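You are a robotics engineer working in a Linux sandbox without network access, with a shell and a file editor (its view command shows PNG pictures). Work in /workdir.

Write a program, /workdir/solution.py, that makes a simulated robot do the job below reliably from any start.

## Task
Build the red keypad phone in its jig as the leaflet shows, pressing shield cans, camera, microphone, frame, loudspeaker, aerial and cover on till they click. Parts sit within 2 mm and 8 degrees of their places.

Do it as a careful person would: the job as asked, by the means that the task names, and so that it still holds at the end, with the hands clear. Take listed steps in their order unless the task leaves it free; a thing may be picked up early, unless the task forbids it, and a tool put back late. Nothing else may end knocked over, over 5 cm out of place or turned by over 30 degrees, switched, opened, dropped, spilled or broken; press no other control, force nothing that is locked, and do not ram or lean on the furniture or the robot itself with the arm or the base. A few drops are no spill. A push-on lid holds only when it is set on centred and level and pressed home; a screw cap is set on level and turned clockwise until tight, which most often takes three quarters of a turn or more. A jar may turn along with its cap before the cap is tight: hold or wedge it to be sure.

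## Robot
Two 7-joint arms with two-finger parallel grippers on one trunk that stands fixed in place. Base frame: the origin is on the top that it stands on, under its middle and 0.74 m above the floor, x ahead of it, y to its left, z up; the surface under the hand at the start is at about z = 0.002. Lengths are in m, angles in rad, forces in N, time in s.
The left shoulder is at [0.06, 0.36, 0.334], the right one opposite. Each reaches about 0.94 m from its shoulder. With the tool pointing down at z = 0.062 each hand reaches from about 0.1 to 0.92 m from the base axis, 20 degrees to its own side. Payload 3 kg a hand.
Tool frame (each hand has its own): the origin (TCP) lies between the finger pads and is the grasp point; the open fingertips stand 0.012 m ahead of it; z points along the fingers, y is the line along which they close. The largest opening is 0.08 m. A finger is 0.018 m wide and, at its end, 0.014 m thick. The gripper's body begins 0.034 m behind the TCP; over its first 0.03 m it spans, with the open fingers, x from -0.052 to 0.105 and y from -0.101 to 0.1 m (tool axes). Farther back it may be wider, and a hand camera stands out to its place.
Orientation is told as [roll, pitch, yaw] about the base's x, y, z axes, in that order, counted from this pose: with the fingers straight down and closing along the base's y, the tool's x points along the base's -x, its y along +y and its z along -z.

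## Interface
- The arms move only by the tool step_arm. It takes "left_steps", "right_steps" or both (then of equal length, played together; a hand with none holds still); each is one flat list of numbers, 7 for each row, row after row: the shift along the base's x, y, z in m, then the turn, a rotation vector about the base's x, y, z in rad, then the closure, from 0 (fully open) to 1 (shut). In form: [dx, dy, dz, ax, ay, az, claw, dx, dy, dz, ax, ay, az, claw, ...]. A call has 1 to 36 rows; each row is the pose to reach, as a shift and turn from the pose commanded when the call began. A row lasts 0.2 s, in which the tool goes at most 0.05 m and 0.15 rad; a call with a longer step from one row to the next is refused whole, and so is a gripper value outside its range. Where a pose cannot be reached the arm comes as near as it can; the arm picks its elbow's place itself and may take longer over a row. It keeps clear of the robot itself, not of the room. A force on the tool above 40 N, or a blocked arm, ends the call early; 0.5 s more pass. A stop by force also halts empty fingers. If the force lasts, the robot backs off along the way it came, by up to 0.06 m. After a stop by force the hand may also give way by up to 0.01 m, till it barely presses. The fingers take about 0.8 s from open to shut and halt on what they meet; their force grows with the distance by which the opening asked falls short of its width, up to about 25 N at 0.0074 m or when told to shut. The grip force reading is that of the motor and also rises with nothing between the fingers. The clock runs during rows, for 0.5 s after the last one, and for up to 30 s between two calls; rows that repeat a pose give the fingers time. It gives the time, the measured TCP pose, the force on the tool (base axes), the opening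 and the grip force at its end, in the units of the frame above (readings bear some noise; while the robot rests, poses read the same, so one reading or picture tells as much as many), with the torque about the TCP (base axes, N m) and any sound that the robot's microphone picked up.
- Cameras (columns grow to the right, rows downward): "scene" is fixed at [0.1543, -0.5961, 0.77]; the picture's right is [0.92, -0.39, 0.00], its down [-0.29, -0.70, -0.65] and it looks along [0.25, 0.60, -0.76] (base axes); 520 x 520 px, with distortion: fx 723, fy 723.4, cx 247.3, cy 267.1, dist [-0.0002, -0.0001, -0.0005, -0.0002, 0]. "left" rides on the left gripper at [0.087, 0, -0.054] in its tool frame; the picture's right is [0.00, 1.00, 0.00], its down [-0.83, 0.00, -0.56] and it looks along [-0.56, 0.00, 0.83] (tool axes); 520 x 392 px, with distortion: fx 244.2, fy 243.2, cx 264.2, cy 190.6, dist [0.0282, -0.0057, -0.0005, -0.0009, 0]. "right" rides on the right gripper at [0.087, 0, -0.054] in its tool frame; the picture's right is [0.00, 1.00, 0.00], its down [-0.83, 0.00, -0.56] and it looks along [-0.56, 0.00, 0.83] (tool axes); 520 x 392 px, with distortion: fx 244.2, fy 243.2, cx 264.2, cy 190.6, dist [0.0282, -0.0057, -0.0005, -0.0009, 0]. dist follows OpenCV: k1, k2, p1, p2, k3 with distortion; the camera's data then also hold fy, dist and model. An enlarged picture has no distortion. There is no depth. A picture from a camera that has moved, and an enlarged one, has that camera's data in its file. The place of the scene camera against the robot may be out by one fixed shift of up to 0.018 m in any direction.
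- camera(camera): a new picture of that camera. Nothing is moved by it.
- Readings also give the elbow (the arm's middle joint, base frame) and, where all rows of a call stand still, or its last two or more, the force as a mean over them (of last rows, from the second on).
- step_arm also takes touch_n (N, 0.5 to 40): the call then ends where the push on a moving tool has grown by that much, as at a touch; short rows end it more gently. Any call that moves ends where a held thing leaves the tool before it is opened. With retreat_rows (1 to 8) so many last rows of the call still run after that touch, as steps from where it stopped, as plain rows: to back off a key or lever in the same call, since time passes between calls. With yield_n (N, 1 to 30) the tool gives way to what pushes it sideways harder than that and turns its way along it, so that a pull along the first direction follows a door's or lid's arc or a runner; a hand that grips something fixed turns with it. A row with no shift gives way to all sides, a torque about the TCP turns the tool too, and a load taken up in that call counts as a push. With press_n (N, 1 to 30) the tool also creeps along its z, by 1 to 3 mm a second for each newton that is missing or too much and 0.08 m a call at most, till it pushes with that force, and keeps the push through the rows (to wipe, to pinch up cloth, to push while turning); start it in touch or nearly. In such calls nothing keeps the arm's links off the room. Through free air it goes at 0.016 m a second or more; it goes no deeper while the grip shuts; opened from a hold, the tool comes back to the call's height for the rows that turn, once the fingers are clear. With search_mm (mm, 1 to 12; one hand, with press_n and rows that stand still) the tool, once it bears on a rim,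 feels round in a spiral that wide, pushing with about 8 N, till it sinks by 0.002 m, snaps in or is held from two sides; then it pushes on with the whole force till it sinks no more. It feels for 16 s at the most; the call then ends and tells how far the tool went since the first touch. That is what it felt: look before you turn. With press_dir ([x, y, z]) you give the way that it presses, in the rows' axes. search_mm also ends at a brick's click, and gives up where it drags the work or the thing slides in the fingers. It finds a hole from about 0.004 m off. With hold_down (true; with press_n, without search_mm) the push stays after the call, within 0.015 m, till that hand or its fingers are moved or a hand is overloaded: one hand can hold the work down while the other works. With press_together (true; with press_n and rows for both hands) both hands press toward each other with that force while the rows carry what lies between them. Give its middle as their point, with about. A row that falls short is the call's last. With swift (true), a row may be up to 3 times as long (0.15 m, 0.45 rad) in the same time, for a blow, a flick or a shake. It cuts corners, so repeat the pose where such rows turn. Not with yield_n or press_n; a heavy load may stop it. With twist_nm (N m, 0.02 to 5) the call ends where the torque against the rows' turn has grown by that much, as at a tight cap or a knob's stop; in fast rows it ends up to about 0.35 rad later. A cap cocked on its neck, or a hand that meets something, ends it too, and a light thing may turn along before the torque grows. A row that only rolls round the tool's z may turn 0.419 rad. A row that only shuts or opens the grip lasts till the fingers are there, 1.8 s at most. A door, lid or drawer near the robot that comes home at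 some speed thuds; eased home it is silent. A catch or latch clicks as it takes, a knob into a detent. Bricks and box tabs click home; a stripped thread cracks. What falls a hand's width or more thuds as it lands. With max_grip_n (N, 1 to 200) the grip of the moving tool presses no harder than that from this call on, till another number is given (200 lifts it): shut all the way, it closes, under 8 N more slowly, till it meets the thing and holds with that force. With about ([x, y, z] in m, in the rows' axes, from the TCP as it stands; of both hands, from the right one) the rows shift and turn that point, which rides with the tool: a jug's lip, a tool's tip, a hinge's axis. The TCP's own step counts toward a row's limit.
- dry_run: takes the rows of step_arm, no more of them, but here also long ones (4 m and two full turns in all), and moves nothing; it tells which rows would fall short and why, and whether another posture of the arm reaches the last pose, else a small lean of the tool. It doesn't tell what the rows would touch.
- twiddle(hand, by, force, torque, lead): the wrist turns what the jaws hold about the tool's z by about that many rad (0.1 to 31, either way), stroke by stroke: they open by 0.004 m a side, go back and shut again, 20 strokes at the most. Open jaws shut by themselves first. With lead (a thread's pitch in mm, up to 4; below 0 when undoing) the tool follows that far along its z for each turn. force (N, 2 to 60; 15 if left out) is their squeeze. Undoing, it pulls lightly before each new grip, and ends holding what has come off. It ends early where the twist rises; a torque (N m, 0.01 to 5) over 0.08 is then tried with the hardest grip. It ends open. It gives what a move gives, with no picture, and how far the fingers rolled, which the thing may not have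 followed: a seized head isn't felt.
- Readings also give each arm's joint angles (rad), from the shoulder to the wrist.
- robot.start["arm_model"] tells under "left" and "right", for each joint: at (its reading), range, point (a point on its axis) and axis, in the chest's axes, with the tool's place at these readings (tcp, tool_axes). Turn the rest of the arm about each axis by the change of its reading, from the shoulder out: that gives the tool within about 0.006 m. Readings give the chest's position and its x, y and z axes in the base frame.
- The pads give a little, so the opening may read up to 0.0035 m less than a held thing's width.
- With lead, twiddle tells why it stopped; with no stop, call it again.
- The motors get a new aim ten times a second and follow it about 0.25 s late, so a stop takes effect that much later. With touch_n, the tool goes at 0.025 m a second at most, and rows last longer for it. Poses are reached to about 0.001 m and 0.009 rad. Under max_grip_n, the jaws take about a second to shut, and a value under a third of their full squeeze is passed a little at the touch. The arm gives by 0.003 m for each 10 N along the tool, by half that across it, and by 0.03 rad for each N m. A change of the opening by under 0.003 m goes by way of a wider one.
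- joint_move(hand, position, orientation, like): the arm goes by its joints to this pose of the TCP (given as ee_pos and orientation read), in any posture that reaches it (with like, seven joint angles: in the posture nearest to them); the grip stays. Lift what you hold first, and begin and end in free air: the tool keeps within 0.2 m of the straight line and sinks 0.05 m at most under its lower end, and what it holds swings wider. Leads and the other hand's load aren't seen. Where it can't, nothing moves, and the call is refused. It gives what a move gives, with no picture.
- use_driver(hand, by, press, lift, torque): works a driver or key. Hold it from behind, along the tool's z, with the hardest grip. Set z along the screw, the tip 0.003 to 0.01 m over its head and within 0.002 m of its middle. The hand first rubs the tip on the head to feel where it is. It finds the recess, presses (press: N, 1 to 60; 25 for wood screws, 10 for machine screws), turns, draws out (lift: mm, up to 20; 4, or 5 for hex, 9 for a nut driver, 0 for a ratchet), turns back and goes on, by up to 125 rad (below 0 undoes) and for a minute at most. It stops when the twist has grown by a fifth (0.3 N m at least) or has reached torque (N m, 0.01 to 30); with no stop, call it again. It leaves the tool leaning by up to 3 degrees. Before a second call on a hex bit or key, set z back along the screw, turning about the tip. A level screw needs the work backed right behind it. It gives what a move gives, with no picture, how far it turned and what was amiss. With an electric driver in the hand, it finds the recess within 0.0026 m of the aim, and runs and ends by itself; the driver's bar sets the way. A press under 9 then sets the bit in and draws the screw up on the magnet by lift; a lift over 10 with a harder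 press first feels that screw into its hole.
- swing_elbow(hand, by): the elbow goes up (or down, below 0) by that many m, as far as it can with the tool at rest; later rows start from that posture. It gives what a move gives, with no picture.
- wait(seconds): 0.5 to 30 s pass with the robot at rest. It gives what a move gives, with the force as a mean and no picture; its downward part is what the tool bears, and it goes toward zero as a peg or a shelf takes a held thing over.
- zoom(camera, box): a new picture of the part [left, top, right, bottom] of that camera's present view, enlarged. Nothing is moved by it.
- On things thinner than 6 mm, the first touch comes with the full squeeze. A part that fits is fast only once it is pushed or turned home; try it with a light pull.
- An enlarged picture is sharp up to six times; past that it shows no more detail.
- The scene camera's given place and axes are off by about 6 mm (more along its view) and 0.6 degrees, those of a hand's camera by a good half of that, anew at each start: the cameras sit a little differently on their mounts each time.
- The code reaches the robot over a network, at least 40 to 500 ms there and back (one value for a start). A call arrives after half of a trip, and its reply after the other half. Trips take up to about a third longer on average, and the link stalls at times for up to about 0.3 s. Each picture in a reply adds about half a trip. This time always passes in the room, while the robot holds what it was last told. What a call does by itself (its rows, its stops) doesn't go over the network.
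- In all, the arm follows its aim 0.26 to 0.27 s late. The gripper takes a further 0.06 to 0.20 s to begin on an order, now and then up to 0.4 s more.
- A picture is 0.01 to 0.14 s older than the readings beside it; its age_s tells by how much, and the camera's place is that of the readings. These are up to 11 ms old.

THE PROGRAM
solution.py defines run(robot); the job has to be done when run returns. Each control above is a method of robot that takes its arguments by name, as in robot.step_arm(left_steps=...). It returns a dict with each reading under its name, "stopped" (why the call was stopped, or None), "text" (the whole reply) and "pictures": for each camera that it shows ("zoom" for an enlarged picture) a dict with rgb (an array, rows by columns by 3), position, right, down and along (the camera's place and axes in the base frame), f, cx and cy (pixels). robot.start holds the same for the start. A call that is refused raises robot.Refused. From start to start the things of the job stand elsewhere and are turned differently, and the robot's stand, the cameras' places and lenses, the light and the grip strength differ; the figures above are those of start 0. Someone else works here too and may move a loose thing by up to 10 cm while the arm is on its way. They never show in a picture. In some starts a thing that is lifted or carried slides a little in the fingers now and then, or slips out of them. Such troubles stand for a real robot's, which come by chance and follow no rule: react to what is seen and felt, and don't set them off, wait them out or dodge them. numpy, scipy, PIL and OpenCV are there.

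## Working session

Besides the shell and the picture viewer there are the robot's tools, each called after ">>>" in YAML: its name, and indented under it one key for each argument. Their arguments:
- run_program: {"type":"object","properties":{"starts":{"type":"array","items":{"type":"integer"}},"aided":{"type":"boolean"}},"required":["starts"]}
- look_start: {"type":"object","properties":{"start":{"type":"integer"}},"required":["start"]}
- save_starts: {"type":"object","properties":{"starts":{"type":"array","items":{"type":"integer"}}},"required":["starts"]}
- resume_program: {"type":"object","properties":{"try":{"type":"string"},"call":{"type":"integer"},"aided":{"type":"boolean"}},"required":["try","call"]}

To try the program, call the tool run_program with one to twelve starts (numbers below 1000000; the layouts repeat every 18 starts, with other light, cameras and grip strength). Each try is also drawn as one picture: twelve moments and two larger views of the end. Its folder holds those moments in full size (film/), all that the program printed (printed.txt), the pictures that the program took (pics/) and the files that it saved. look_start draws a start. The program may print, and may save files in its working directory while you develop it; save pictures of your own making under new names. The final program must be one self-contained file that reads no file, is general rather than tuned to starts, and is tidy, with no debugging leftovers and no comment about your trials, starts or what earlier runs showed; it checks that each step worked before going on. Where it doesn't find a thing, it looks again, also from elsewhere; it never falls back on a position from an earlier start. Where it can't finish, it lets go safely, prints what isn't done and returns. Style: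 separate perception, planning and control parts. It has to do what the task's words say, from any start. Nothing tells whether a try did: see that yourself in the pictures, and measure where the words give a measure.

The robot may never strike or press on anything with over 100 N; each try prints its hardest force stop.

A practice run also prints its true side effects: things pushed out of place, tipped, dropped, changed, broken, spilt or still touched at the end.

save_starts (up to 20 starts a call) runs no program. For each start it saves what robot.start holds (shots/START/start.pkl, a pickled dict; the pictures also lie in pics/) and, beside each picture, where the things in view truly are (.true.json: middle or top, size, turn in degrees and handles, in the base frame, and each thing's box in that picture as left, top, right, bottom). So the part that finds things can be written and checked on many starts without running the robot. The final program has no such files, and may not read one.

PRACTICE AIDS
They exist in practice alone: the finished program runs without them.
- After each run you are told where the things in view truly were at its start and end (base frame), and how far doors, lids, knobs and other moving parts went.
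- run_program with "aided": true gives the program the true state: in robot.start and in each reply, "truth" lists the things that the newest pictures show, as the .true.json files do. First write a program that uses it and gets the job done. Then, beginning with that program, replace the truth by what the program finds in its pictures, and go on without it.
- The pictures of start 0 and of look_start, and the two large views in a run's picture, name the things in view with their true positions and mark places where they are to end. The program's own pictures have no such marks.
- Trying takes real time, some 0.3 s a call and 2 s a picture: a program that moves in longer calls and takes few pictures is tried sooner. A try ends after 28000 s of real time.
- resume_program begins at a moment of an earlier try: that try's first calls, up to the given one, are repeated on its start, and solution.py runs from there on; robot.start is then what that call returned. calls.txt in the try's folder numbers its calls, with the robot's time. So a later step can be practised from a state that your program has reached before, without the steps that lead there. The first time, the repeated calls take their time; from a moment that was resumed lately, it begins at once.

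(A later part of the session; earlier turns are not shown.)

```bash
cd /workdir && cat src/a_base.py src/b_parts.py src/e_kin.py src/f_plan.py
```

```text
"""Builds the red keypad phone in its jig.

Lengths are in millimetres and angles in radians; only the calls to the robot use metres.
Sections: geometry, part models, perception, planning, control, the job.
"""
import itertools
from dataclasses import dataclass, field, replace

import cv2
import numpy as np
from scipy.ndimage import binary_opening, distance_transform_edt, gaussian_filter1d, label, map_coordinates
from scipy.optimize import least_squares
from scipy.spatial.transform import Rotation

# ======================================================================================
# Geometry: poses are 4 x 4 matrices
# ======================================================================================

UP = np.array([0.0, 0.0, 1.0])
FINGERS_DOWN = np.diag([-1.0, 1.0, -1.0, 1.0])


def pose(position=(0, 0, 0), turn=(0, 0, 0)):
    """Pose from a position and a rotation vector."""
    T = np.eye(4)
    T[:3, :3] = cv2.Rodrigues(np.array(turn, float))[0]
    T[:3, 3] = position
    return T


def flat(x, y, z=0.0, yaw=0.0):
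    return pose((x, y, z), (0, 0, yaw))


def inverse(T):
    out = np.eye(4)
    out[:3, :3] = T[:3, :3].T
    out[:3, 3] = -T[:3, :3].T @ T[:3, 3]
    return out


def apply(T, points):
    return np.asarray(points, float) @ T[:3, :3].T + T[:3, 3]


def shifted(T, shift):
    """T moved along the base axes."""
    out = T.copy()
    out[:3, 3] += shift
    return out


def raised(T, height):
    return shifted(T, (0, 0, height))


def rotvec(R):
    return Rotation.from_matrix(R[:3, :3]).as_rotvec()


def yaw_of(T):
    return np.arctan2(T[1, 0] - T[0, 1], T[0, 0] + T[1, 1])


def tilt_of(T):
    return np.arccos(np.clip(T[2, 2], -1, 1))


def levelled(T):
    return flat(*T[:3, 3], yaw_of(T))


def wrap(angle, period=2 * np.pi):
    return (angle + period / 2) % period - period / 2


def unit(v):
    return v / np.maximum(np.linalg.norm(v, axis=-1, keepdims=True), 1e-12)


def tool_down(x, y, z, yaw):
    return flat(x, y, z, yaw) @ FINGERS_DOWN


def between(A, B, share):
    """Pose on the straight way from A to B."""
    T = pose(turn=share * rotvec(B[:3, :3] @ A[:3, :3].T)) @ A
    T[:3, 3] = A[:3, 3] + share * (B[:3, 3] - A[:3, 3])
    return T


# ======================================================================================
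# The build, in the leaflet's order
# ======================================================================================

MAT_TOP = 2.0
ACROSS, ALONG = 0, 1  # the part's axis along which the fingers close


@dataclass
class Grip:
    axis: int
    tip: float  # height of the fingertips over the part's underside
    shifts: tuple = (0,)  # of the fingers along the gripped sides
    squeeze: float = 3.0


@dataclass
class Press:
    spot: tuple  # on the part
    axis: int
    force: float  # the most that it bears, in newtons


@dataclass(eq=False)
class Thing:
    name: str
    model: Model
    rest: float = MAT_TOP  # the usual height of its underside
    pose: np.ndarray = None
    leads: list = field(default_factory=list)  # further places where it may be

    @property
    def place(self):
        return self.pose


@dataclass(eq=False)
class Part(Thing):
    host: Thing = None
    seat: tuple = None  # in the host's frame
    grips: list = None
    press: Press = None
    tray: Thing = None
    fitted: bool = False
    failed_grasps: list = field(default_factory=list)

    @property
    def place(self):
        """Where it belongs."""
        fitted = isinstance(self.host, Part) and self.host.fitted
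        return levelled(self.host.pose if fitted else self.host.place) @ flat(*self.seat)


def phone_kit():
    """The jig, the two trays and the parts."""
    jig = Thing("jig", jig_model())
    wide, small = Thing("wide tray", tray_model(236)), Thing("small tray", tray_model(186))
    parts = []

    def add(name, model, tray, host, seat, grips, press=None):
        parts.append(Part(name, model, 13.1 if tray else MAT_TOP, None, [], host, seat, grips, press, tray))
        return parts[-1]

    spread = (0, -15, 15, -30, 30)
    shell = add("front shell", shell_model(), None, jig, (0, 0, 10), [Grip(ACROSS, 1.5, spread)])
    add("earpiece", earpiece_model(), small, shell, (0, 54.3, 1.7), [Grip(ACROSS, 0.6, (-4.8, 4.8))])
    add("display", display_model(), wide, shell, (0, 17.1, 1.9), [Grip(ALONG, 0.7), Grip(ACROSS, 0.5)])
    add("keypad", keypad_model(), wide, shell, (0, -38.5, 0.2), [Grip(ACROSS, 2.7), Grip(ALONG, 2.7)])
    board = add("circuit board", board_model(), wide, shell, (0, 0, 5.0), [Grip(ACROSS, -0.5, spread[:3])])
    add("small shield can", can_model(15, 13, 2.6), small, board, (13.5, 29, 1.1),
        [Grip(ALONG, 0.4), Grip(ACROSS, 0.4)], Press((0, 0, 2.4), ALONG, 14))
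    add("large shield can", can_model(24, 20, 2.6), None, board, (-9, 29, 1.1),
        [Grip(ALONG, 0.5, (0, -5, 5)), Grip(ACROSS, 0.5, (0, -5, 5))], Press((0, 0, 2.4), ALONG, 14))
    add("microphone", microphone_model(), small, board, (14, -53, 1.1),
        [Grip(ACROSS, 0, (5, -5)), Grip(ALONG, 0, (5, -5))], Press((0, 0, 2.3), ACROSS, 12))
    add("camera", camera_model(), small, board, (0, 50, 1.1),
        [Grip(ACROSS, 1), Grip(ALONG, 1)], Press((0, 0, 5.7), ACROSS, 12))
    frame = add("inner frame", frame_model(), None, board, (0, 0, 1.1),
                [Grip(ACROSS, 2.5, spread)], Press((0, -1, 3.8), ACROSS, 18))
    add("aerial", aerial_model(), small, frame, (0, -54.7, 3.8),
        [Grip(ALONG, 1.6), Grip(ACROSS, 1.6)], Press((0, 0, 4.1), ACROSS, 5))
    add("vibration motor", motor_model(), small, frame, (15, 20, 3.8), [Grip(ALONG, 0.4)])
    add("loudspeaker", loudspeaker_model(), small, frame, (-8, 26, 3.8),
        [Grip(ALONG, 1.6), Grip(ACROSS, 1.6)], Press((0, 0, 5.3), ALONG, 10))
    add("SIM card", sim_model(), small, frame, (0, -22, 2.6),
        [Grip(ALONG, -1.2, squeeze=2), Grip(ACROSS, -3, squeeze=2)])
    add("torch", torch_model(), small, frame, (15.8, 53.9, 3.8), [Grip(ACROSS, 2.8), Grip(ALONG, 2.8)])
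    add("earphone jack", jack_model(), small, frame, (-14.5, 52.3, 3.8), [Grip(ACROSS, 2.5), Grip(ALONG, 2.5)])
    add("battery", battery_model(), None, frame, (0, -19.1, 3.8), [Grip(ACROSS, 3.3), Grip(ALONG, 3.3)])
    add("back cover", cover_model(), None, shell, (0, 0, 7.5),
        [Grip(ACROSS, 4, spread)], Press((0, 0, 10.7), ALONG, 25))
    return jig, [wide, small], parts


# ======================================================================================
# Planning: arm kinematics
# ======================================================================================


def turn_about(axis, angle):
    """Rotation matrices (n, 3, 3) about unit axes (n, 3) by angles (n)."""
    K = np.cross(np.eye(3), axis[..., None, :])
    s, c = np.sin(angle)[..., None, None], np.cos(angle)[..., None, None]
    return np.eye(3) + s * K + (1 - c) * (K @ K)


def angle_about(axis, a, b):
    """Angle about the axis that takes a to b; both stand square to it."""
    return np.arctan2(np.sum(axis * np.cross(a, b), -1), np.sum(a * b, -1))


class Kinematics:
    """Forward and closed-form inverse kinematics of one arm, from the robot's arm model."""

    def __init__(self, model, chest):
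        self.at = np.array(model["at"])
        self.limits = np.array(model["range"])
        self.axes = unit(np.array(model["axis"]))
        self.points = apply(chest, 1000 * np.array(model["point"]))
        self.axes = self.axes @ chest[:3, :3].T
        self.tool = np.eye(4)
        self.tool[:3, :3] = Rotation.from_matrix(np.array(model["tool_axes"]).T).as_matrix()
        self.tool[:3, 3] = 1000 * np.array(model["tcp"])
        self.tool = chest @ self.tool
        shoulder, upper, elbow, wrist, _, flange = self.points[1:]
        self.shoulder = shoulder
        self.upper_arm, self.forearm = np.linalg.norm(elbow - shoulder), np.linalg.norm(wrist - elbow)
        along = self.tool[:3, 2]
        self.wrist_back = (self.tool[:3, 3] - wrist) @ along
        aside = self.tool[:3, 3] - wrist - self.wrist_back * along
        self.wrist_aside = np.linalg.norm(aside)
        upper_axis = unit(upper - shoulder)
        fore_axis = self.axes[4] * np.sign(self.axes[4] @ (elbow - wrist))
        self.upper_offset = np.arccos(upper_axis @ unit(elbow - shoulder))
        self.fore_offset = np.arccos(fore_axis @ unit(elbow - wrist))
        plane = np.cross(fore_axis, shoulder - wrist)
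        natural = [upper_axis, plane, fore_axis, np.cross(along, aside), along]
        self.signs = [np.sign(a @ b) for a, b in zip(self.axes[2:], natural)]

    def forward(self, q):
        """Joint points (n, 7, 3), joint axes (n, 7, 3) and tool poses (n, 4, 4) for angles (n, 7)."""
        q = np.atleast_2d(q)
        R, t = np.tile(np.eye(3), (len(q), 1, 1)), np.zeros((len(q), 3))
        points, axes = [], []
        for i in range(7):
            points.append(R @ self.points[i] + t)
            axes.append(R @ self.axes[i])
            R = turn_about(axes[i], q[:, i] - self.at[i]) @ R
            t = points[i] - R @ self.points[i]
        tools = np.tile(np.eye(4), (len(q), 1, 1))
        tools[:, :3, :3], tools[:, :3, 3] = R @ self.tool[:3, :3], R @ self.tool[:3, 3] + t
        return np.stack(points, 1), np.stack(axes, 1), tools

    def postures(self, T, steps=120):
        """All joint angles (n, 7) within the limits that reach T, sampled round the tool's axis."""
        phi = np.tile(np.linspace(0, 2 * np.pi, steps, endpoint=False), 4)[:, None]
        branch = np.tile(np.repeat([1.0, -1.0], steps), 2)[:, None]
        flip = np.repeat([1.0, -1.0], 2 * steps)[:, None]
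        along = np.broadcast_to(T[:3, 2], (len(phi), 3))
        aside = np.cos(phi) * T[:3, 0] + np.sin(phi) * T[:3, 1]
        wrist = T[:3, 3] - self.wrist_back * along - self.wrist_aside * aside
        span = np.linalg.norm(self.shoulder - wrist, axis=1, keepdims=True)
        back = (self.shoulder - wrist) / span
        a, b = self.upper_arm, self.forearm
        with np.errstate(invalid="ignore"):
            at_wrist = np.arccos((b * b + span**2 - a * a) / (2 * b * span)) + self.fore_offset
            at_shoulder = np.arccos((a * a + span**2 - b * b) / (2 * a * span)) + self.upper_offset
            u, v = np.sum(back * aside, 1, keepdims=True), np.sum(back * along, 1, keepdims=True)
            lean = np.arctan2(v, u) + branch * np.arccos(np.cos(at_wrist) / np.hypot(u, v))
        fore = np.cos(lean) * aside + np.sin(lean) * along
        plane = unit(np.cross(fore, back))
        upper = -np.cos(at_shoulder) * back + np.sin(at_shoulder) * np.cross(back, plane)
        wanted = [s * w for s, w in zip(self.signs, [upper, plane, fore, np.cross(along, aside), along])]
        wanted = [flip * unit(np.cross(self.axes[0], upper))] + wanted + [T[:3, 0]]
        held = list(self.axes[1:]) + [self.tool[:3, 0]]
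        R, q = np.tile(np.eye(3), (len(phi), 1, 1)), np.zeros((len(phi), 7))
        for i in range(7):
            axis = R @ self.axes[i]
            angle = angle_about(axis, R @ held[i], wanted[i])
            R = turn_about(axis, angle) @ R
            middle = self.limits[i].mean()
            q[:, i] = middle + wrap(self.at[i] + angle - middle)
        return q[self.joint_room(q) > 0]

    def joint_room(self, q):
        """How far the joint nearest to a limit stands from it."""
        return np.minimum(q - self.limits[:, 0], self.limits[:, 1] - q).min(-1)


# ======================================================================================
# Planning: keeping clear. Arms are balls; all clearances are counted beyond a margin.
# ======================================================================================

TIP = 12.3  # from the TCP to the fingertips
TRAVEL_HEIGHT = 55.0  # of the TCP: the fingertips then clear all that lies flat on the bench
ROOM_MARGIN, SELF_MARGIN = 3.0, 30.0
HAND_BALLS = np.array([(0, y, -68, 34) for y in (-68, -34, 0, 34, 68)]
                      + [(x, y, -46, 12) for x in (-16, 16) for y in (-89, 89)]
                      + [(86, 0, -62, 24), (55, 0, -88, 20), (0, 0, -125, 50), (0, 0, -165, 50), (0, 0, -235, 50)])
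FINGER_BALLS = np.array([(0, y, z, r) for y in (-44, 0, 44) for z, r in ((-24, 16), (0, 11))])
NOBODY = np.array([[[0, 0, 1e4, 0]]])


class Room:
    """The walls, and a height map of what stands tall on the bench."""

    CELL = 5.0
    CORNER = np.array([50.0, -800.0, 0.0])
    SHAPE = (150, 360, 76)

    def __init__(self):
        self.ground = np.moveaxis(np.indices(self.SHAPE[:2]), 0, -1) * self.CELL + self.CORNER[:2]
        self.far_wall = self.left_wall = self.heights = self.distances = None

    def furnish(self, far_wall, left_wall, heights):
        self.far_wall, self.left_wall, self.heights = far_wall, left_wall, heights
        free = np.arange(self.SHAPE[2]) * self.CELL >= heights[..., None]
        self.distances = (distance_transform_edt(free) - 0.5) * self.CELL

    def distance(self, points):
        cells = np.moveaxis((points - self.CORNER) / self.CELL, -1, 0)
        things = map_coordinates(self.distances, cells, order=1, mode="nearest")
        return np.minimum(things, np.minimum(self.far_wall - points[..., 0], self.left_wall - points[..., 1]))


def gaps(a, b):
    """Least distance between two sets of balls (n, k, 4), for each of the n postures."""
    apart = np.linalg.norm(a[:, :, None, :3] - b[:, None, :, :3], axis=-1)
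    return (apart - a[:, :, None, 3] - b[:, None, :, 3]).min((1, 2))


class Planner:
    """Chooses postures for one arm, and ways between them."""

    def __init__(self, kinematics, room, mast):
        self.kinematics, self.room = kinematics, room
        x, y, top = kinematics.shoulder
        self.stand = np.array([(x, y, top - depth, 72 if depth > 200 else 58) for depth in range(0, 330, 40)]
                              + [(*mast[:2] + [shift, 0], z, 30) for z in range(20, 700, 45) for shift in (0, 30)])[None]
        self.other = NOBODY
        self.load = np.zeros((0, 4))
        self.random = np.random.default_rng(0)

    def balls(self, q):
        """Balls (n, k, 4) of the upper arm, of the forearm with the hand, and of the fingers; and the tool poses."""
        points, axes, tools = self.kinematics.forward(q)
        shoulder, upper, elbow, wrist = (points[:, i] for i in (1, 2, 3, 4))

        def ball(centre, radius):
            return np.c_[centre, np.full(len(centre), radius)]

        def carried(local):
            centres = np.einsum("nij,kj->nki", tools[:, :3, :3], local[:, :3]) + tools[:, None, :3, 3]
            return np.dstack([centres, np.tile(local[:, 3], (len(tools), 1))])

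        inner = [ball(joint + side * axes[:, i], 62) for joint, i in ((shoulder, 1), (elbow, 3)) for side in (-60, 60)]
        inner += [ball(shoulder + share * (upper - shoulder), 62) for share in (0.4, 0.7)]
        outer = [ball(wrist + share * (elbow - wrist), 60) for share in (0, 0.55, 0.75)]
        outer += [ball(wrist + share * (elbow - wrist) - 72 * axes[:, 5], 52) for share in (0, 0.25)]
        outer = np.concatenate([np.stack(outer, 1), carried(HAND_BALLS)], axis=1)
        return np.stack(inner, 1), outer, carried(np.vstack([FINGER_BALLS, self.load])), tools

    def body(self, q):
        return np.concatenate([*self.balls(q)[:3], self.stand[:, :9]], axis=1)

    def clearance(self, q):
        """Clearances (n, 2) from the room and from the robot itself, and the tool poses."""
        inner, outer, fingers, tools = self.balls(q)
        whole = np.concatenate([inner, outer, fingers], axis=1)
        room = (self.room.distance(whole[..., :3]) - np.where(whole[..., 3] > 40, 1.15, 1) * whole[..., 3]).min(1)
        room = np.minimum(room, (outer[..., 2] - outer[..., 3]).min(1) - 17)
        hand = np.concatenate([outer[:, 5:], fingers], axis=1)
        own = [gaps(whole[:, 6:], self.stand), gaps(hand, inner[:, [0, 1, 4, 5]]) + 15,
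               gaps(inner[:, 2:], self.stand[:, 9:]), gaps(whole, self.other)]
        return np.c_[room - ROOM_MARGIN, np.min(own, axis=0) - SELF_MARGIN], tools

    def postures(self, T):
        """The clear postures that reach T, and how awkward each is."""
        q = self.kinematics.postures(T)
        joint_room = self.kinematics.joint_room(q)
        q, joint_room = q[joint_room > 0.03], joint_room[joint_room > 0.03]
        if not len(q):
            return q, np.zeros(0)
        clear = self.clearance(q)[0].min(1)
        elbow = self.kinematics.forward(q)[0][:, 3] - self.kinematics.shoulder
        outward = unit((T[:3, 3] - self.kinematics.shoulder) * [1, 1, 0])
        cost = (np.abs(np.cross(outward, elbow)[:, 2]) / 100 + np.maximum(60 - elbow[:, 2], 0) / 50
                + 4 * np.maximum(1 - joint_room / 0.25, 0) ** 2 + 4 * np.maximum(1 - clear / 35, 0) ** 2
                + 0.5 * np.abs(q[:, 4]) + np.maximum(np.abs(q[:, 2]) - 0.8, 0))
        return q[clear > 0], cost[clear > 0]

    def rate(self, poses):
        """Postures for the first pose from which the others follow by short moves, and the cost of each."""
        q, cost = self.postures(poses[-1])
        for T in poses[-2::-1]:
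            if not len(q):
                break
            before, own = self.postures(T)
            step = np.abs(before[:, None] - q).max(-1)
            onward = np.where(step < 0.45, cost + 3 * step, np.inf).min(1)
            q, cost = before[onward < np.inf], ((own + onward) / 2)[onward < np.inf]
        return q, cost

    def effort(self, poses):
        return self.rate(poses)[1].min(initial=np.inf)

    def is_free(self, start, goal, stray):
        """Whether turning the joints evenly keeps clear, stays high, and keeps near the straight line."""
        shares = np.linspace(0, 1, int(np.abs(goal - start).max() / 0.04) + 3)[:, None]
        clear, tools = self.clearance(start + shares * (goal - start))
        path = tools[:, :3, 3]
        off_line = np.linalg.norm(path - path[0] - shares * (path[-1] - path[0]), axis=1)
        return (np.all(clear > np.minimum(clear[[0, -1]].min(0), 0) - 1) and off_line.max() < stray
                and path[:, 2].min() > max(min(path[0, 2], path[-1, 2]) - 40, min(TRAVEL_HEIGHT, *path[[0, -1], 2]) - 4)
                and (-tools[:, 2, 2]).min() > min(-tools[0, 2, 2], -tools[-1, 2, 2], 0.8) - 0.1)

    def route(self, start, goal, depth=3, spread=0.0):
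        """Postures that lead to the goal, found by putting in halfway postures; None where there are none."""
        if self.is_free(start, goal, 60 + spread):
            return [goal]
        if not depth:
            return None
        middle = (start + goal) / 2
        first, halfway, last = self.kinematics.forward([start, middle, goal])[2]
        spot = (first[:2, 3] + last[:2, 3] + 2 * halfway[:2, 3]) / 4 + self.random.normal(0, spread, 2)
        height = max((first[2, 3] + last[2, 3]) / 2, TRAVEL_HEIGHT + 4) + abs(self.random.normal(0, 1.5 * spread))
        q, cost = self.postures(tool_down(*spot, height, yaw_of(halfway @ FINGERS_DOWN)))
        if not len(q):
            return None
        via = q[np.argmin(np.linalg.norm(q - middle, axis=1) + 0.15 * cost)]
        there = self.route(start, via, depth - 1, spread / 2)
        onward = there and self.route(via, goal, depth - 1, spread / 2)
        return onward and there + onward

    def routes(self, start, poses):
        """Ways to the first of the poses, the likeliest first."""
        goals, cost = self.rate(poses)
        cost = cost + 0.6 * np.linalg.norm(goals - start, axis=1)
        for _ in range(4):
            if not np.isfinite(cost).any():
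                return
            goal = goals[cost.argmin()]
            for spread in np.r_[0, np.geomspace(10, 160, 30)]:
                way = self.route(start, goal, spread=spread)
                if way:
                    yield way
                    break
            cost[np.abs(goals - goal).max(1) < 0.3] = np.inf
```

```bash
cd /workdir && cat src/f_task.py src/d_survey.py
```

```text
# ======================================================================================
# Planning: grasps
# ======================================================================================

FULL_OPENING = 80.2
SPARE = 5.0  # by which the open fingers are wider than the part


def tip_line(x):
    """How far ahead of the TCP the rounded fingertip reaches, across its width."""
    return TIP - np.interp(np.abs(x), [5.8, 7.3, 8.8], [0, 1, 2.5])


def finger_points(narrow, wide):
    """The undersides of both fingertips, over a range of openings, in the tool's frame."""
    x = np.linspace(-8.8, 8.8, 19)
    y = np.arange(narrow / 2, wide / 2 + 14.2, 0.7)
    x, y = (grid.ravel() for grid in np.meshgrid(x, np.r_[-y, y]))
    return np.c_[x, y, tip_line(x)]


def depth_in(things, ground, points):
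    """How deep the deepest of the points lies under the top of the things or the ground; negative if clear."""
    depth = np.max(ground.height_at(points) - points[:, 2])
    for model, T in things:
        if np.linalg.norm(T[:2, 3] - points[0, :2]) < model.radius + 130:
            local = apply(inverse(T), points)
            depth = max(depth, np.max(model.height_at(local) - local[:, 2]))
    return depth


def at_height(T, z):
    return raised(T, z - T[2, 3])


def backed(T, distance):
    return shifted(T, -distance * T[:3, 2])


def hover(T):
    return at_height(backed(T, 10), max(TRAVEL_HEIGHT, T[2, 3] + 15))


def levelled_tool(T):
    return levelled(T @ FINGERS_DOWN) @ FINGERS_DOWN


def upright_if_nearly(T):
    return levelled(T) if tilt_of(T) < 0.05 else T


def turned_about(point, turn):
    return pose(point) @ pose(turn=turn) @ pose(-np.array(point))


@dataclass
class Grasp:
    grip: Grip
    width: float
    opening: float
    turn: float  # by which a symmetric part is taken round
    hold: np.ndarray  # the tool's pose on the turned part, once that is in the fingers
    skew: np.ndarray  # from there to the tool's pose while the fingers close
    cost: float
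    hand: object = None

    def tool_at(self, T):
        return upright_if_nearly(T) @ flat(0, 0, 0, self.turn) @ self.hold @ self.skew


def grasps(part, leaning):
    """All ways to lay the fingers on a part, with how much each is disliked.

    Skewed ones keep the hand's body off a thing beside the part. Leaning ones only serve to lay it elsewhere.
    """
    symmetry = part.model.symmetry or 8
    for (rank, grip), step, flip in itertools.product(enumerate(part.grips), range(symmetry), (0, np.pi)):
        width, turn = part.model.size[grip.axis], 2 * np.pi * step / symmetry
        yaw = flip + (np.pi / 2 if grip.axis == ACROSS else 0)
        for shift in grip.shifts:
            hold = tool_down(*((0, shift) if grip.axis == ACROSS else (shift, 0)), grip.tip + TIP, yaw)
            dislike = (abs(shift) - abs(grip.shifts[0])) / 10
            dislike += 0 if leaning else 3 * rank + 5 * bool(step and part.tray)
            yield Grasp(grip, width, width + SPARE, turn, hold, np.eye(4), dislike)
            for side, roll in itertools.product((-1, 1), (0, 0.05, 0.1)) if part.model.radius > 60 else ():
                skew = turned_about((0, 0, TIP), (side * roll, 0, 0)) @ pose((0, side * (37.5 - width / 2), 0))
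                yield Grasp(grip, width, FULL_OPENING, turn, hold, skew, dislike + 2 + 20 * roll)
        for lean in np.radians([-45, -30, -15, 15, 30, 45]) if leaning else ():
            corner = np.array([-5.5 * np.sign(lean), 0, TIP])
            hold = tool_down(0, 0, -3, yaw) @ pose(turn=(0, lean, 0)) @ pose(-corner)
            yield Grasp(grip, width, width + SPARE + 1, turn, hold, np.eye(4), 1 + 4 * abs(lean))


def pad_contact(model, axis, tool):
    """The area of the pad that meets less of the part; the tool's pose is in the part's frame."""
    length, height = model.size[1 - axis], model.patches[0].z
    sides = np.mgrid[-1:1:2j, -length / 2 + 0.25:length / 2:0.5, 0.1:height:0.2].reshape(3, 2, -1).T
    sides[..., 0] *= model.size[axis] / 2
    x, _, z = apply(inverse(tool), sides[..., [axis, 1 - axis, 2]]).T
    return 0.1 * np.sum((np.abs(x) < 8.8) & (z < tip_line(x)) & (z > -5.3), axis=1).min()


def make_room(part, grasp, T, things, ground):
    """Raises the grasp until the fingers clear all round the part at T. False if too little is left to hold."""
    tool = grasp.tool_at(T)
    depth = depth_in(things, ground, apply(tool, finger_points(grasp.width, grasp.opening + 1)))
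    lift = max(0, depth + (0.25 if part.model.patches[0].z > 2 else -0.3))
    grasp.hold = raised(grasp.hold, lift / T[2, 2])
    contact = pad_contact(part.model, grasp.grip.axis, grasp.hold @ grasp.skew)
    wanted = min(part.model.size[1 - grasp.grip.axis], 14) * min(part.model.patches[0].z, 2.2)
    grasp.cost += 0.3 * lift + 8 * max(0, 1 - contact / wanted)
    grasp.cost += sum(4 for failed in part.failed_grasps if np.abs(failed - tool)[:3, :3].max() < 0.2)
    return contact > 0.45 * wanted


def release_pose(part, grasp, held, T, things, ground):
    """Where the tool lets go of a part that is to lie at T; held is the part's pose in the tool's frame."""
    exact = T @ inverse(held)
    turn = rotvec(exact @ inverse(levelled_tool(exact)))
    limit = 0.35 if part.model.radius > 20 or tilt_of(grasp.hold @ FINGERS_DOWN) > 0.1 else 0.0
    tool = pose(turn=turn * min(1, limit / (np.linalg.norm(turn) + 1e-9))) @ levelled_tool(exact)
    tool = shifted(tool, T[:3, 3] - (tool @ held)[:3, 3])
    outline = part.model.patches[0].outline
    sag = T[2, 3] - apply(tool @ held, np.c_[outline, 0 * outline[:, 0]])[:, 2].min()
    depth = depth_in(things, ground, apply(tool, finger_points(grasp.width, grasp.width + SPARE)))
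    return raised(tool, max(depth, sag - 0.5) + 0.5)


def best_grasp(part, start, goal, hands, things, ground, leaning=False):
    """The cheapest grasp that takes the part from start to goal; None if there is none. The goal may be None."""
    best, bound = None, 30.0
    for grasp in sorted(grasps(part, leaning), key=lambda grasp: grasp.cost):
        if grasp.cost >= bound or not make_room(part, grasp, start, things, ground):
            continue
        stops = [grasp.tool_at(start)]
        if goal is not None:
            stops.append(release_pose(part, grasp, inverse(grasp.hold), goal, things, ground))
            grasp.cost += 0.6 * ((stops[1] @ inverse(grasp.hold))[2, 3] - goal[2, 3])
        for hand in hands:
            cost = grasp.cost + hand.reluctance
            for tool in stops:
                cost += hand.planner.effort([hover(tool), tool]) if cost < bound else 0
            if cost < bound:
                best, bound = replace(grasp, hand=hand, cost=cost), cost
    return best


def free_places(part, near, things, ground, room):
    """Poses on the bare blue mat with room for the part and the fingers, the nearest first."""
    bare = ground.blue_mat & (room.distance(ground.points) > 15)
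    for model, T in things:
        bare &= ~covers(model, T, ground.points, 3)
    half = part.model.size[:2] / 2 + np.where(part.model.size[:2] < 80, 22, 4)
    patch = np.mgrid[-1:1:13j, -1:1:13j, 0:1].reshape(3, -1).T * [*half, 0]
    spots = ground.points[::6, ::6][bare[::6, ::6]]
    for spot in spots[np.argsort(np.linalg.norm(spots - near[:3, 3], axis=1))]:
        for turn in (0, np.pi / 2, -np.pi / 2, np.pi):
            T = flat(*spot, yaw_of(near) + turn)
            if bare[ground.cell_of(apply(T, patch))].all():
                yield T


# ======================================================================================
# Planning: where to look from, and where to wait
# ======================================================================================

STATION_HEIGHT = 340.0
STATIONS = [(130, -30), (130, 250), (-70, 250), (-70, -310), (130, -310), (-70, -30)]  # from the jig's middle


def camera_at(position, yaw, pitch=0.0):
    T = flat(0, 0, 0, yaw) @ pose(turn=(0, pitch, 0)) @ FINGERS_DOWN
    return shifted(T, position - apply(T, NOMINAL_MOUNT[:3, 3]))


def cheapest(options):
    """Of (cost, hand, tool pose) options, the hand and pose that are best once the arm's effort is added."""
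    best, bound = None, np.inf
    for cost, hand, T in sorted(options, key=lambda option: option[0]):
        if cost < bound:
            cost += hand.planner.effort([T])
            if cost < bound:
                best, bound = (hand, T), cost
    return best


def station(hands, x, y):
    """A hand and its pose for a wide look down on the spot."""
    options = []
    for hand, dx, yaw in itertools.product(hands, (0, 30, -40), (0, -0.45, 0.45)):
        T = camera_at(np.array([x + dx, y, STATION_HEIGHT]), yaw, 0.42)
        far = np.linalg.norm(T[:2, 3] - hand.planner.kinematics.shoulder[:2])
        options.append((abs(dx) / 30 + 2 * abs(yaw) + min(hand.reluctance, 1) + far / 300, hand, T))
    return cheapest(options)


def vantage(hand, point, yaw, height, slant):
    """A pose from which the camera sees the point from about this height and angle to the vertical."""
    options = []
    for turn, lower, tip in itertools.product((0, -0.5, 0.5, -1, 1, -1.6, 1.6, np.pi), (0, 0.2), (0, -0.2, 0.25)):
        back = np.array([np.cos(yaw + turn), np.sin(yaw + turn), 0]) * np.tan(slant + tip)
        T = camera_at(point + height * (1 - lower) * (UP - back), yaw + turn)
        if T[2, 3] > TRAVEL_HEIGHT - 1:
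            options.append((2 * abs(turn) + 8 * lower + 8 * abs(tip), hand, T))
    best = cheapest(options)


def calibration_poses(hand, jig):
    """Near and far looks at the jig from many sides."""
    towards = jig.pose[:3, 3] - hand.planner.kinematics.shoulder
    poses = []
    for i, turn in enumerate(np.linspace(-2.4, 2.4, 9)):
        yaw = np.arctan2(towards[1], towards[0]) + turn
        for height, slant in [(215, 0.15), (125, 0.55)][::1 if i % 2 else -1]:
            back = np.array([np.cos(yaw), np.sin(yaw), 0]) * np.tan(slant)
            T = camera_at(jig.pose[:3, 3] + height * (UP - back), yaw)
            if hand.planner.effort([T]) < 9:
                poses.append(T)
                break
    return poses


def parking_pose(hand):
    x, y, _ = hand.planner.kinematics.shoulder
    options = [(-2 * angle, hand, tool_down(x + 320 * np.cos(angle), y + np.sign(y) * 320 * np.sin(angle), 430,
                                           np.sign(y) * angle)) for angle in np.radians([60, 45, 30, 15, 0, -15])]
    best = cheapest(options)


# ======================================================================================
# Perception: the bench
# ======================================================================================

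TALLEST, LEAFLET_SLOPE = 275.0, 1.38


def sightings(model, sheets, rest, enough=0.6):
    """The places where the pictures may show the thing, as (score, pose), the likeliest first."""
    found = []
    for sheet in list(sheets):
        for match, T in sheet.search(model, rest, 3):
            views = [view for view in sheet.views if view.sees(model.rim(T)).mean() > 0.1]
            if views and match > 0.25:
                result = fit(model, T, views, 1.5 + model.radius / 20)
                found.append((match * result.score, result.pose))
        if any(score > enough for score, _ in found):
            sheets.insert(0, sheets.pop(sheets.index(sheet)))
            break
    return sorted(found, key=lambda sighting: -sighting[0])


def apart(A, B):
    return np.linalg.norm(A[:2, 3] - B[:2, 3])


def is_low(rgb):
    """Nothing tall on the bench is blue or green."""
    return is_green(rgb) | ((rgb[..., 2] > 1.6 * rgb[..., 0]) & (rgb[..., 2] > 60))


def covers(model, T, points, margin=0.0):
    """Whether the points lie over or under the thing's outline, grown by the margin."""
    local = apply(inverse(levelled(T)), np.concatenate([points[..., :2], 0 * points[..., :1]], axis=-1))
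    return np.all(np.abs(local[..., :2]) < model.size[:2] / 2 + margin, axis=-1)


class Ground:
    """Where the mats lie, where they are bare, and what stands tall on them."""

    CELL = 2.5
    CORNER = np.array([0.0, -1000.0])
    SHAPE = (400, 800)

    def __init__(self, views):
        self.views = views
        xy = np.moveaxis(np.indices(self.SHAPE), 0, -1) * self.CELL + self.CORNER
        self.points = np.dstack([xy, np.full(self.SHAPE, MAT_TOP)])
        self.blue, self.green = (self._large_areas(test) for test in (is_blue, is_green))
        self.blue_mat, self.green_mat = self._hull(self.blue), self._hull(self.green)

    def _large_areas(self, test):
        seen = np.any([view.shows(test, self.points) for view in self.views], axis=0)
        labels, _ = label(binary_opening(seen, iterations=2))
        return (labels > 0) & (np.bincount(labels.ravel())[labels] * self.CELL**2 > 9000)

    def _hull(self, cells):
        hull = np.zeros(self.SHAPE, np.uint8)
        if cells.any():
            cv2.fillConvexPoly(hull, cv2.convexHull(np.int32(np.argwhere(cells)[:, ::-1])), 1)
        return hull > 0

    def cell_of(self, points):
        cells = np.round((points[..., :2] - self.CORNER) / self.CELL).astype(int)
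        return tuple(np.moveaxis(np.clip(cells, 0, np.array(self.SHAPE) - 1), -1, 0))

    def height_at(self, points):
        cells = self.cell_of(points)
        return MAT_TOP * (self.blue_mat[cells] | self.green_mat[cells])

    def tall_things(self, flat_things, where):
        """Heights at the points of all that hides the mats and is not known to be flat."""
        blue_zone, green_zone = (np.maximum.accumulate(mat, axis=0) for mat in (self.blue_mat, self.green_mat))
        green_zone = np.maximum.accumulate(green_zone[:, ::-1], axis=1)[:, ::-1]
        hidden = (blue_zone | green_zone) & ~self.blue & ~self.green
        for model, T in flat_things:
            hidden &= ~covers(model, T, self.points, 6)
        hidden = binary_opening(hidden, iterations=4)
        ahead = np.cumsum(hidden, axis=0)
        depth = (ahead - np.maximum.accumulate(ahead * ~hidden, axis=0)) * self.CELL
        limit = np.where(blue_zone, np.minimum(LEAFLET_SLOPE * depth, TALLEST), TALLEST * hidden)
        heights = limit[self.cell_of(where)]
        for z in np.arange(TALLEST, 20, -15):
            points = np.dstack([where, np.full(heights.shape, z)])
            past = [view.shows(is_low, points) for view in self.views]
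            heights[np.any(past, axis=0) & (heights > z)] = z
        return heights


class Bench:
    """What is known of the things on the bench."""

    def __init__(self):
        self.jig, self.trays, self.parts = phone_kit()
        self.ground = None
        self.stands = []  # the pedestals that the parts have left

    def loose(self):
        return [part for part in self.parts if not part.fitted]

    def things(self, but=()):
        known = [thing for thing in [self.jig, *self.trays, *self.parts] if thing.pose is not None]
        return [(thing.model, thing.pose) for thing in known if thing not in but] + self.stands

    def neighbours(self, part, T):
        """The other parts that may hide some of this one at T."""
        return [(other.model, other.pose) for other in self.parts if other is not part and other.pose is not None
                and np.linalg.norm(other.pose[:2, 3] - T[:2, 3]) < other.model.radius + part.model.radius + 8]

    def find_jig(self, sheets):
        leads = sightings(self.jig.model, sheets, MAT_TOP)
        if leads and leads[0][0] > 0.4:
            self.jig.pose = self.jig.model.turned_to(leads[0][1], -np.pi / 2)
        return self.jig.pose is not None

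    def find_part(self, part, sheets, least):
        """Takes the best sighting that is at least this good. Of poses that look alike, it keeps the part's own."""
        leads = [T for score, T in sightings(part.model, sheets, part.rest) if score > least]
        if leads:
            yaw = -np.pi / 2 if part.pose is None else yaw_of(part.pose)
            part.leads = [T for i, T in enumerate(leads) if all(apart(T, before) > 12 for before in leads[:i])][:4]
            part.leads = [part.model.turned_to(T, yaw) for T in part.leads]
            part.pose = part.leads.pop(0)
        return bool(leads)

    def find_trays(self, sheets):
        for tray in self.trays:
            own = [part.pose[:3, 3] for part in self.loose() if part.tray is tray and part.pose is not None]
            leads = [(score * covers(tray.model, T, np.reshape(own, (-1, 3)), -8).sum(), T)
                     for score, T in sightings(tray.model, sheets, MAT_TOP, enough=1.0)]
            score, T = max(leads, key=lambda lead: lead[0], default=(0, None))
            if score > 0.2 * max(len(own), 1):
                tray.pose = tray.model.turned_to(T, -np.pi / 2)

    def take_stock(self, sheets):
        for part in self.parts:
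            self.find_part(part, sheets, 0.25)
        self.find_trays(sheets)
        for part in self.parts:
            if part.pose is not None and part.tray and part.tray.pose is not None:
                part.pose = part.model.turned_to(part.pose, yaw_of(part.tray.pose))

    def blocker(self, part):
        """A loose part that lies on this one or on the jig."""
        for other in self.loose():
            if other is not part and other.pose is not None and other.model.radius < 40:
                rim = other.model.rim(other.pose)
                on_part = other.model.radius < part.model.radius and covers(part.model, part.pose, rim, 3).any()
                if on_part or covers(self.jig.model, self.jig.pose, rim, -1).any():
                    return other
        return None

    def measure_hosts(self, views):
        """Fits the parts that carry others anew: they shift a little under each press."""
        for part in self.parts:
            if part.fitted and any(other.host is part for other in self.loose()):
                result = fit(part.model, part.pose, views, 1.0, UPRIGHT, self.neighbours(part, part.pose))
                log("   host", part.name, desc(inverse(part.pose) @ result.pose), "sup %.2f vis %.2f" % (result.support, result.visible), "z %.2f" % result.pose[2, 3])
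                if result.support > 0.5 and result.visible > 0.08:
                    part.pose = result.pose
            elif part.fitted:
                part.pose = part.place


def misfit(part):
    """How far the part's outline lies from its place: sideways, and upward."""
    T = part.model.turned_to(part.pose, yaw_of(part.place))
    off = part.model.rim(T) - part.model.rim(part.place)
    return np.linalg.norm(off.mean(0)[:2]) + part.model.radius * abs(wrap(yaw_of(T) - yaw_of(part.place))) / 2, off[:, 2].max()
```

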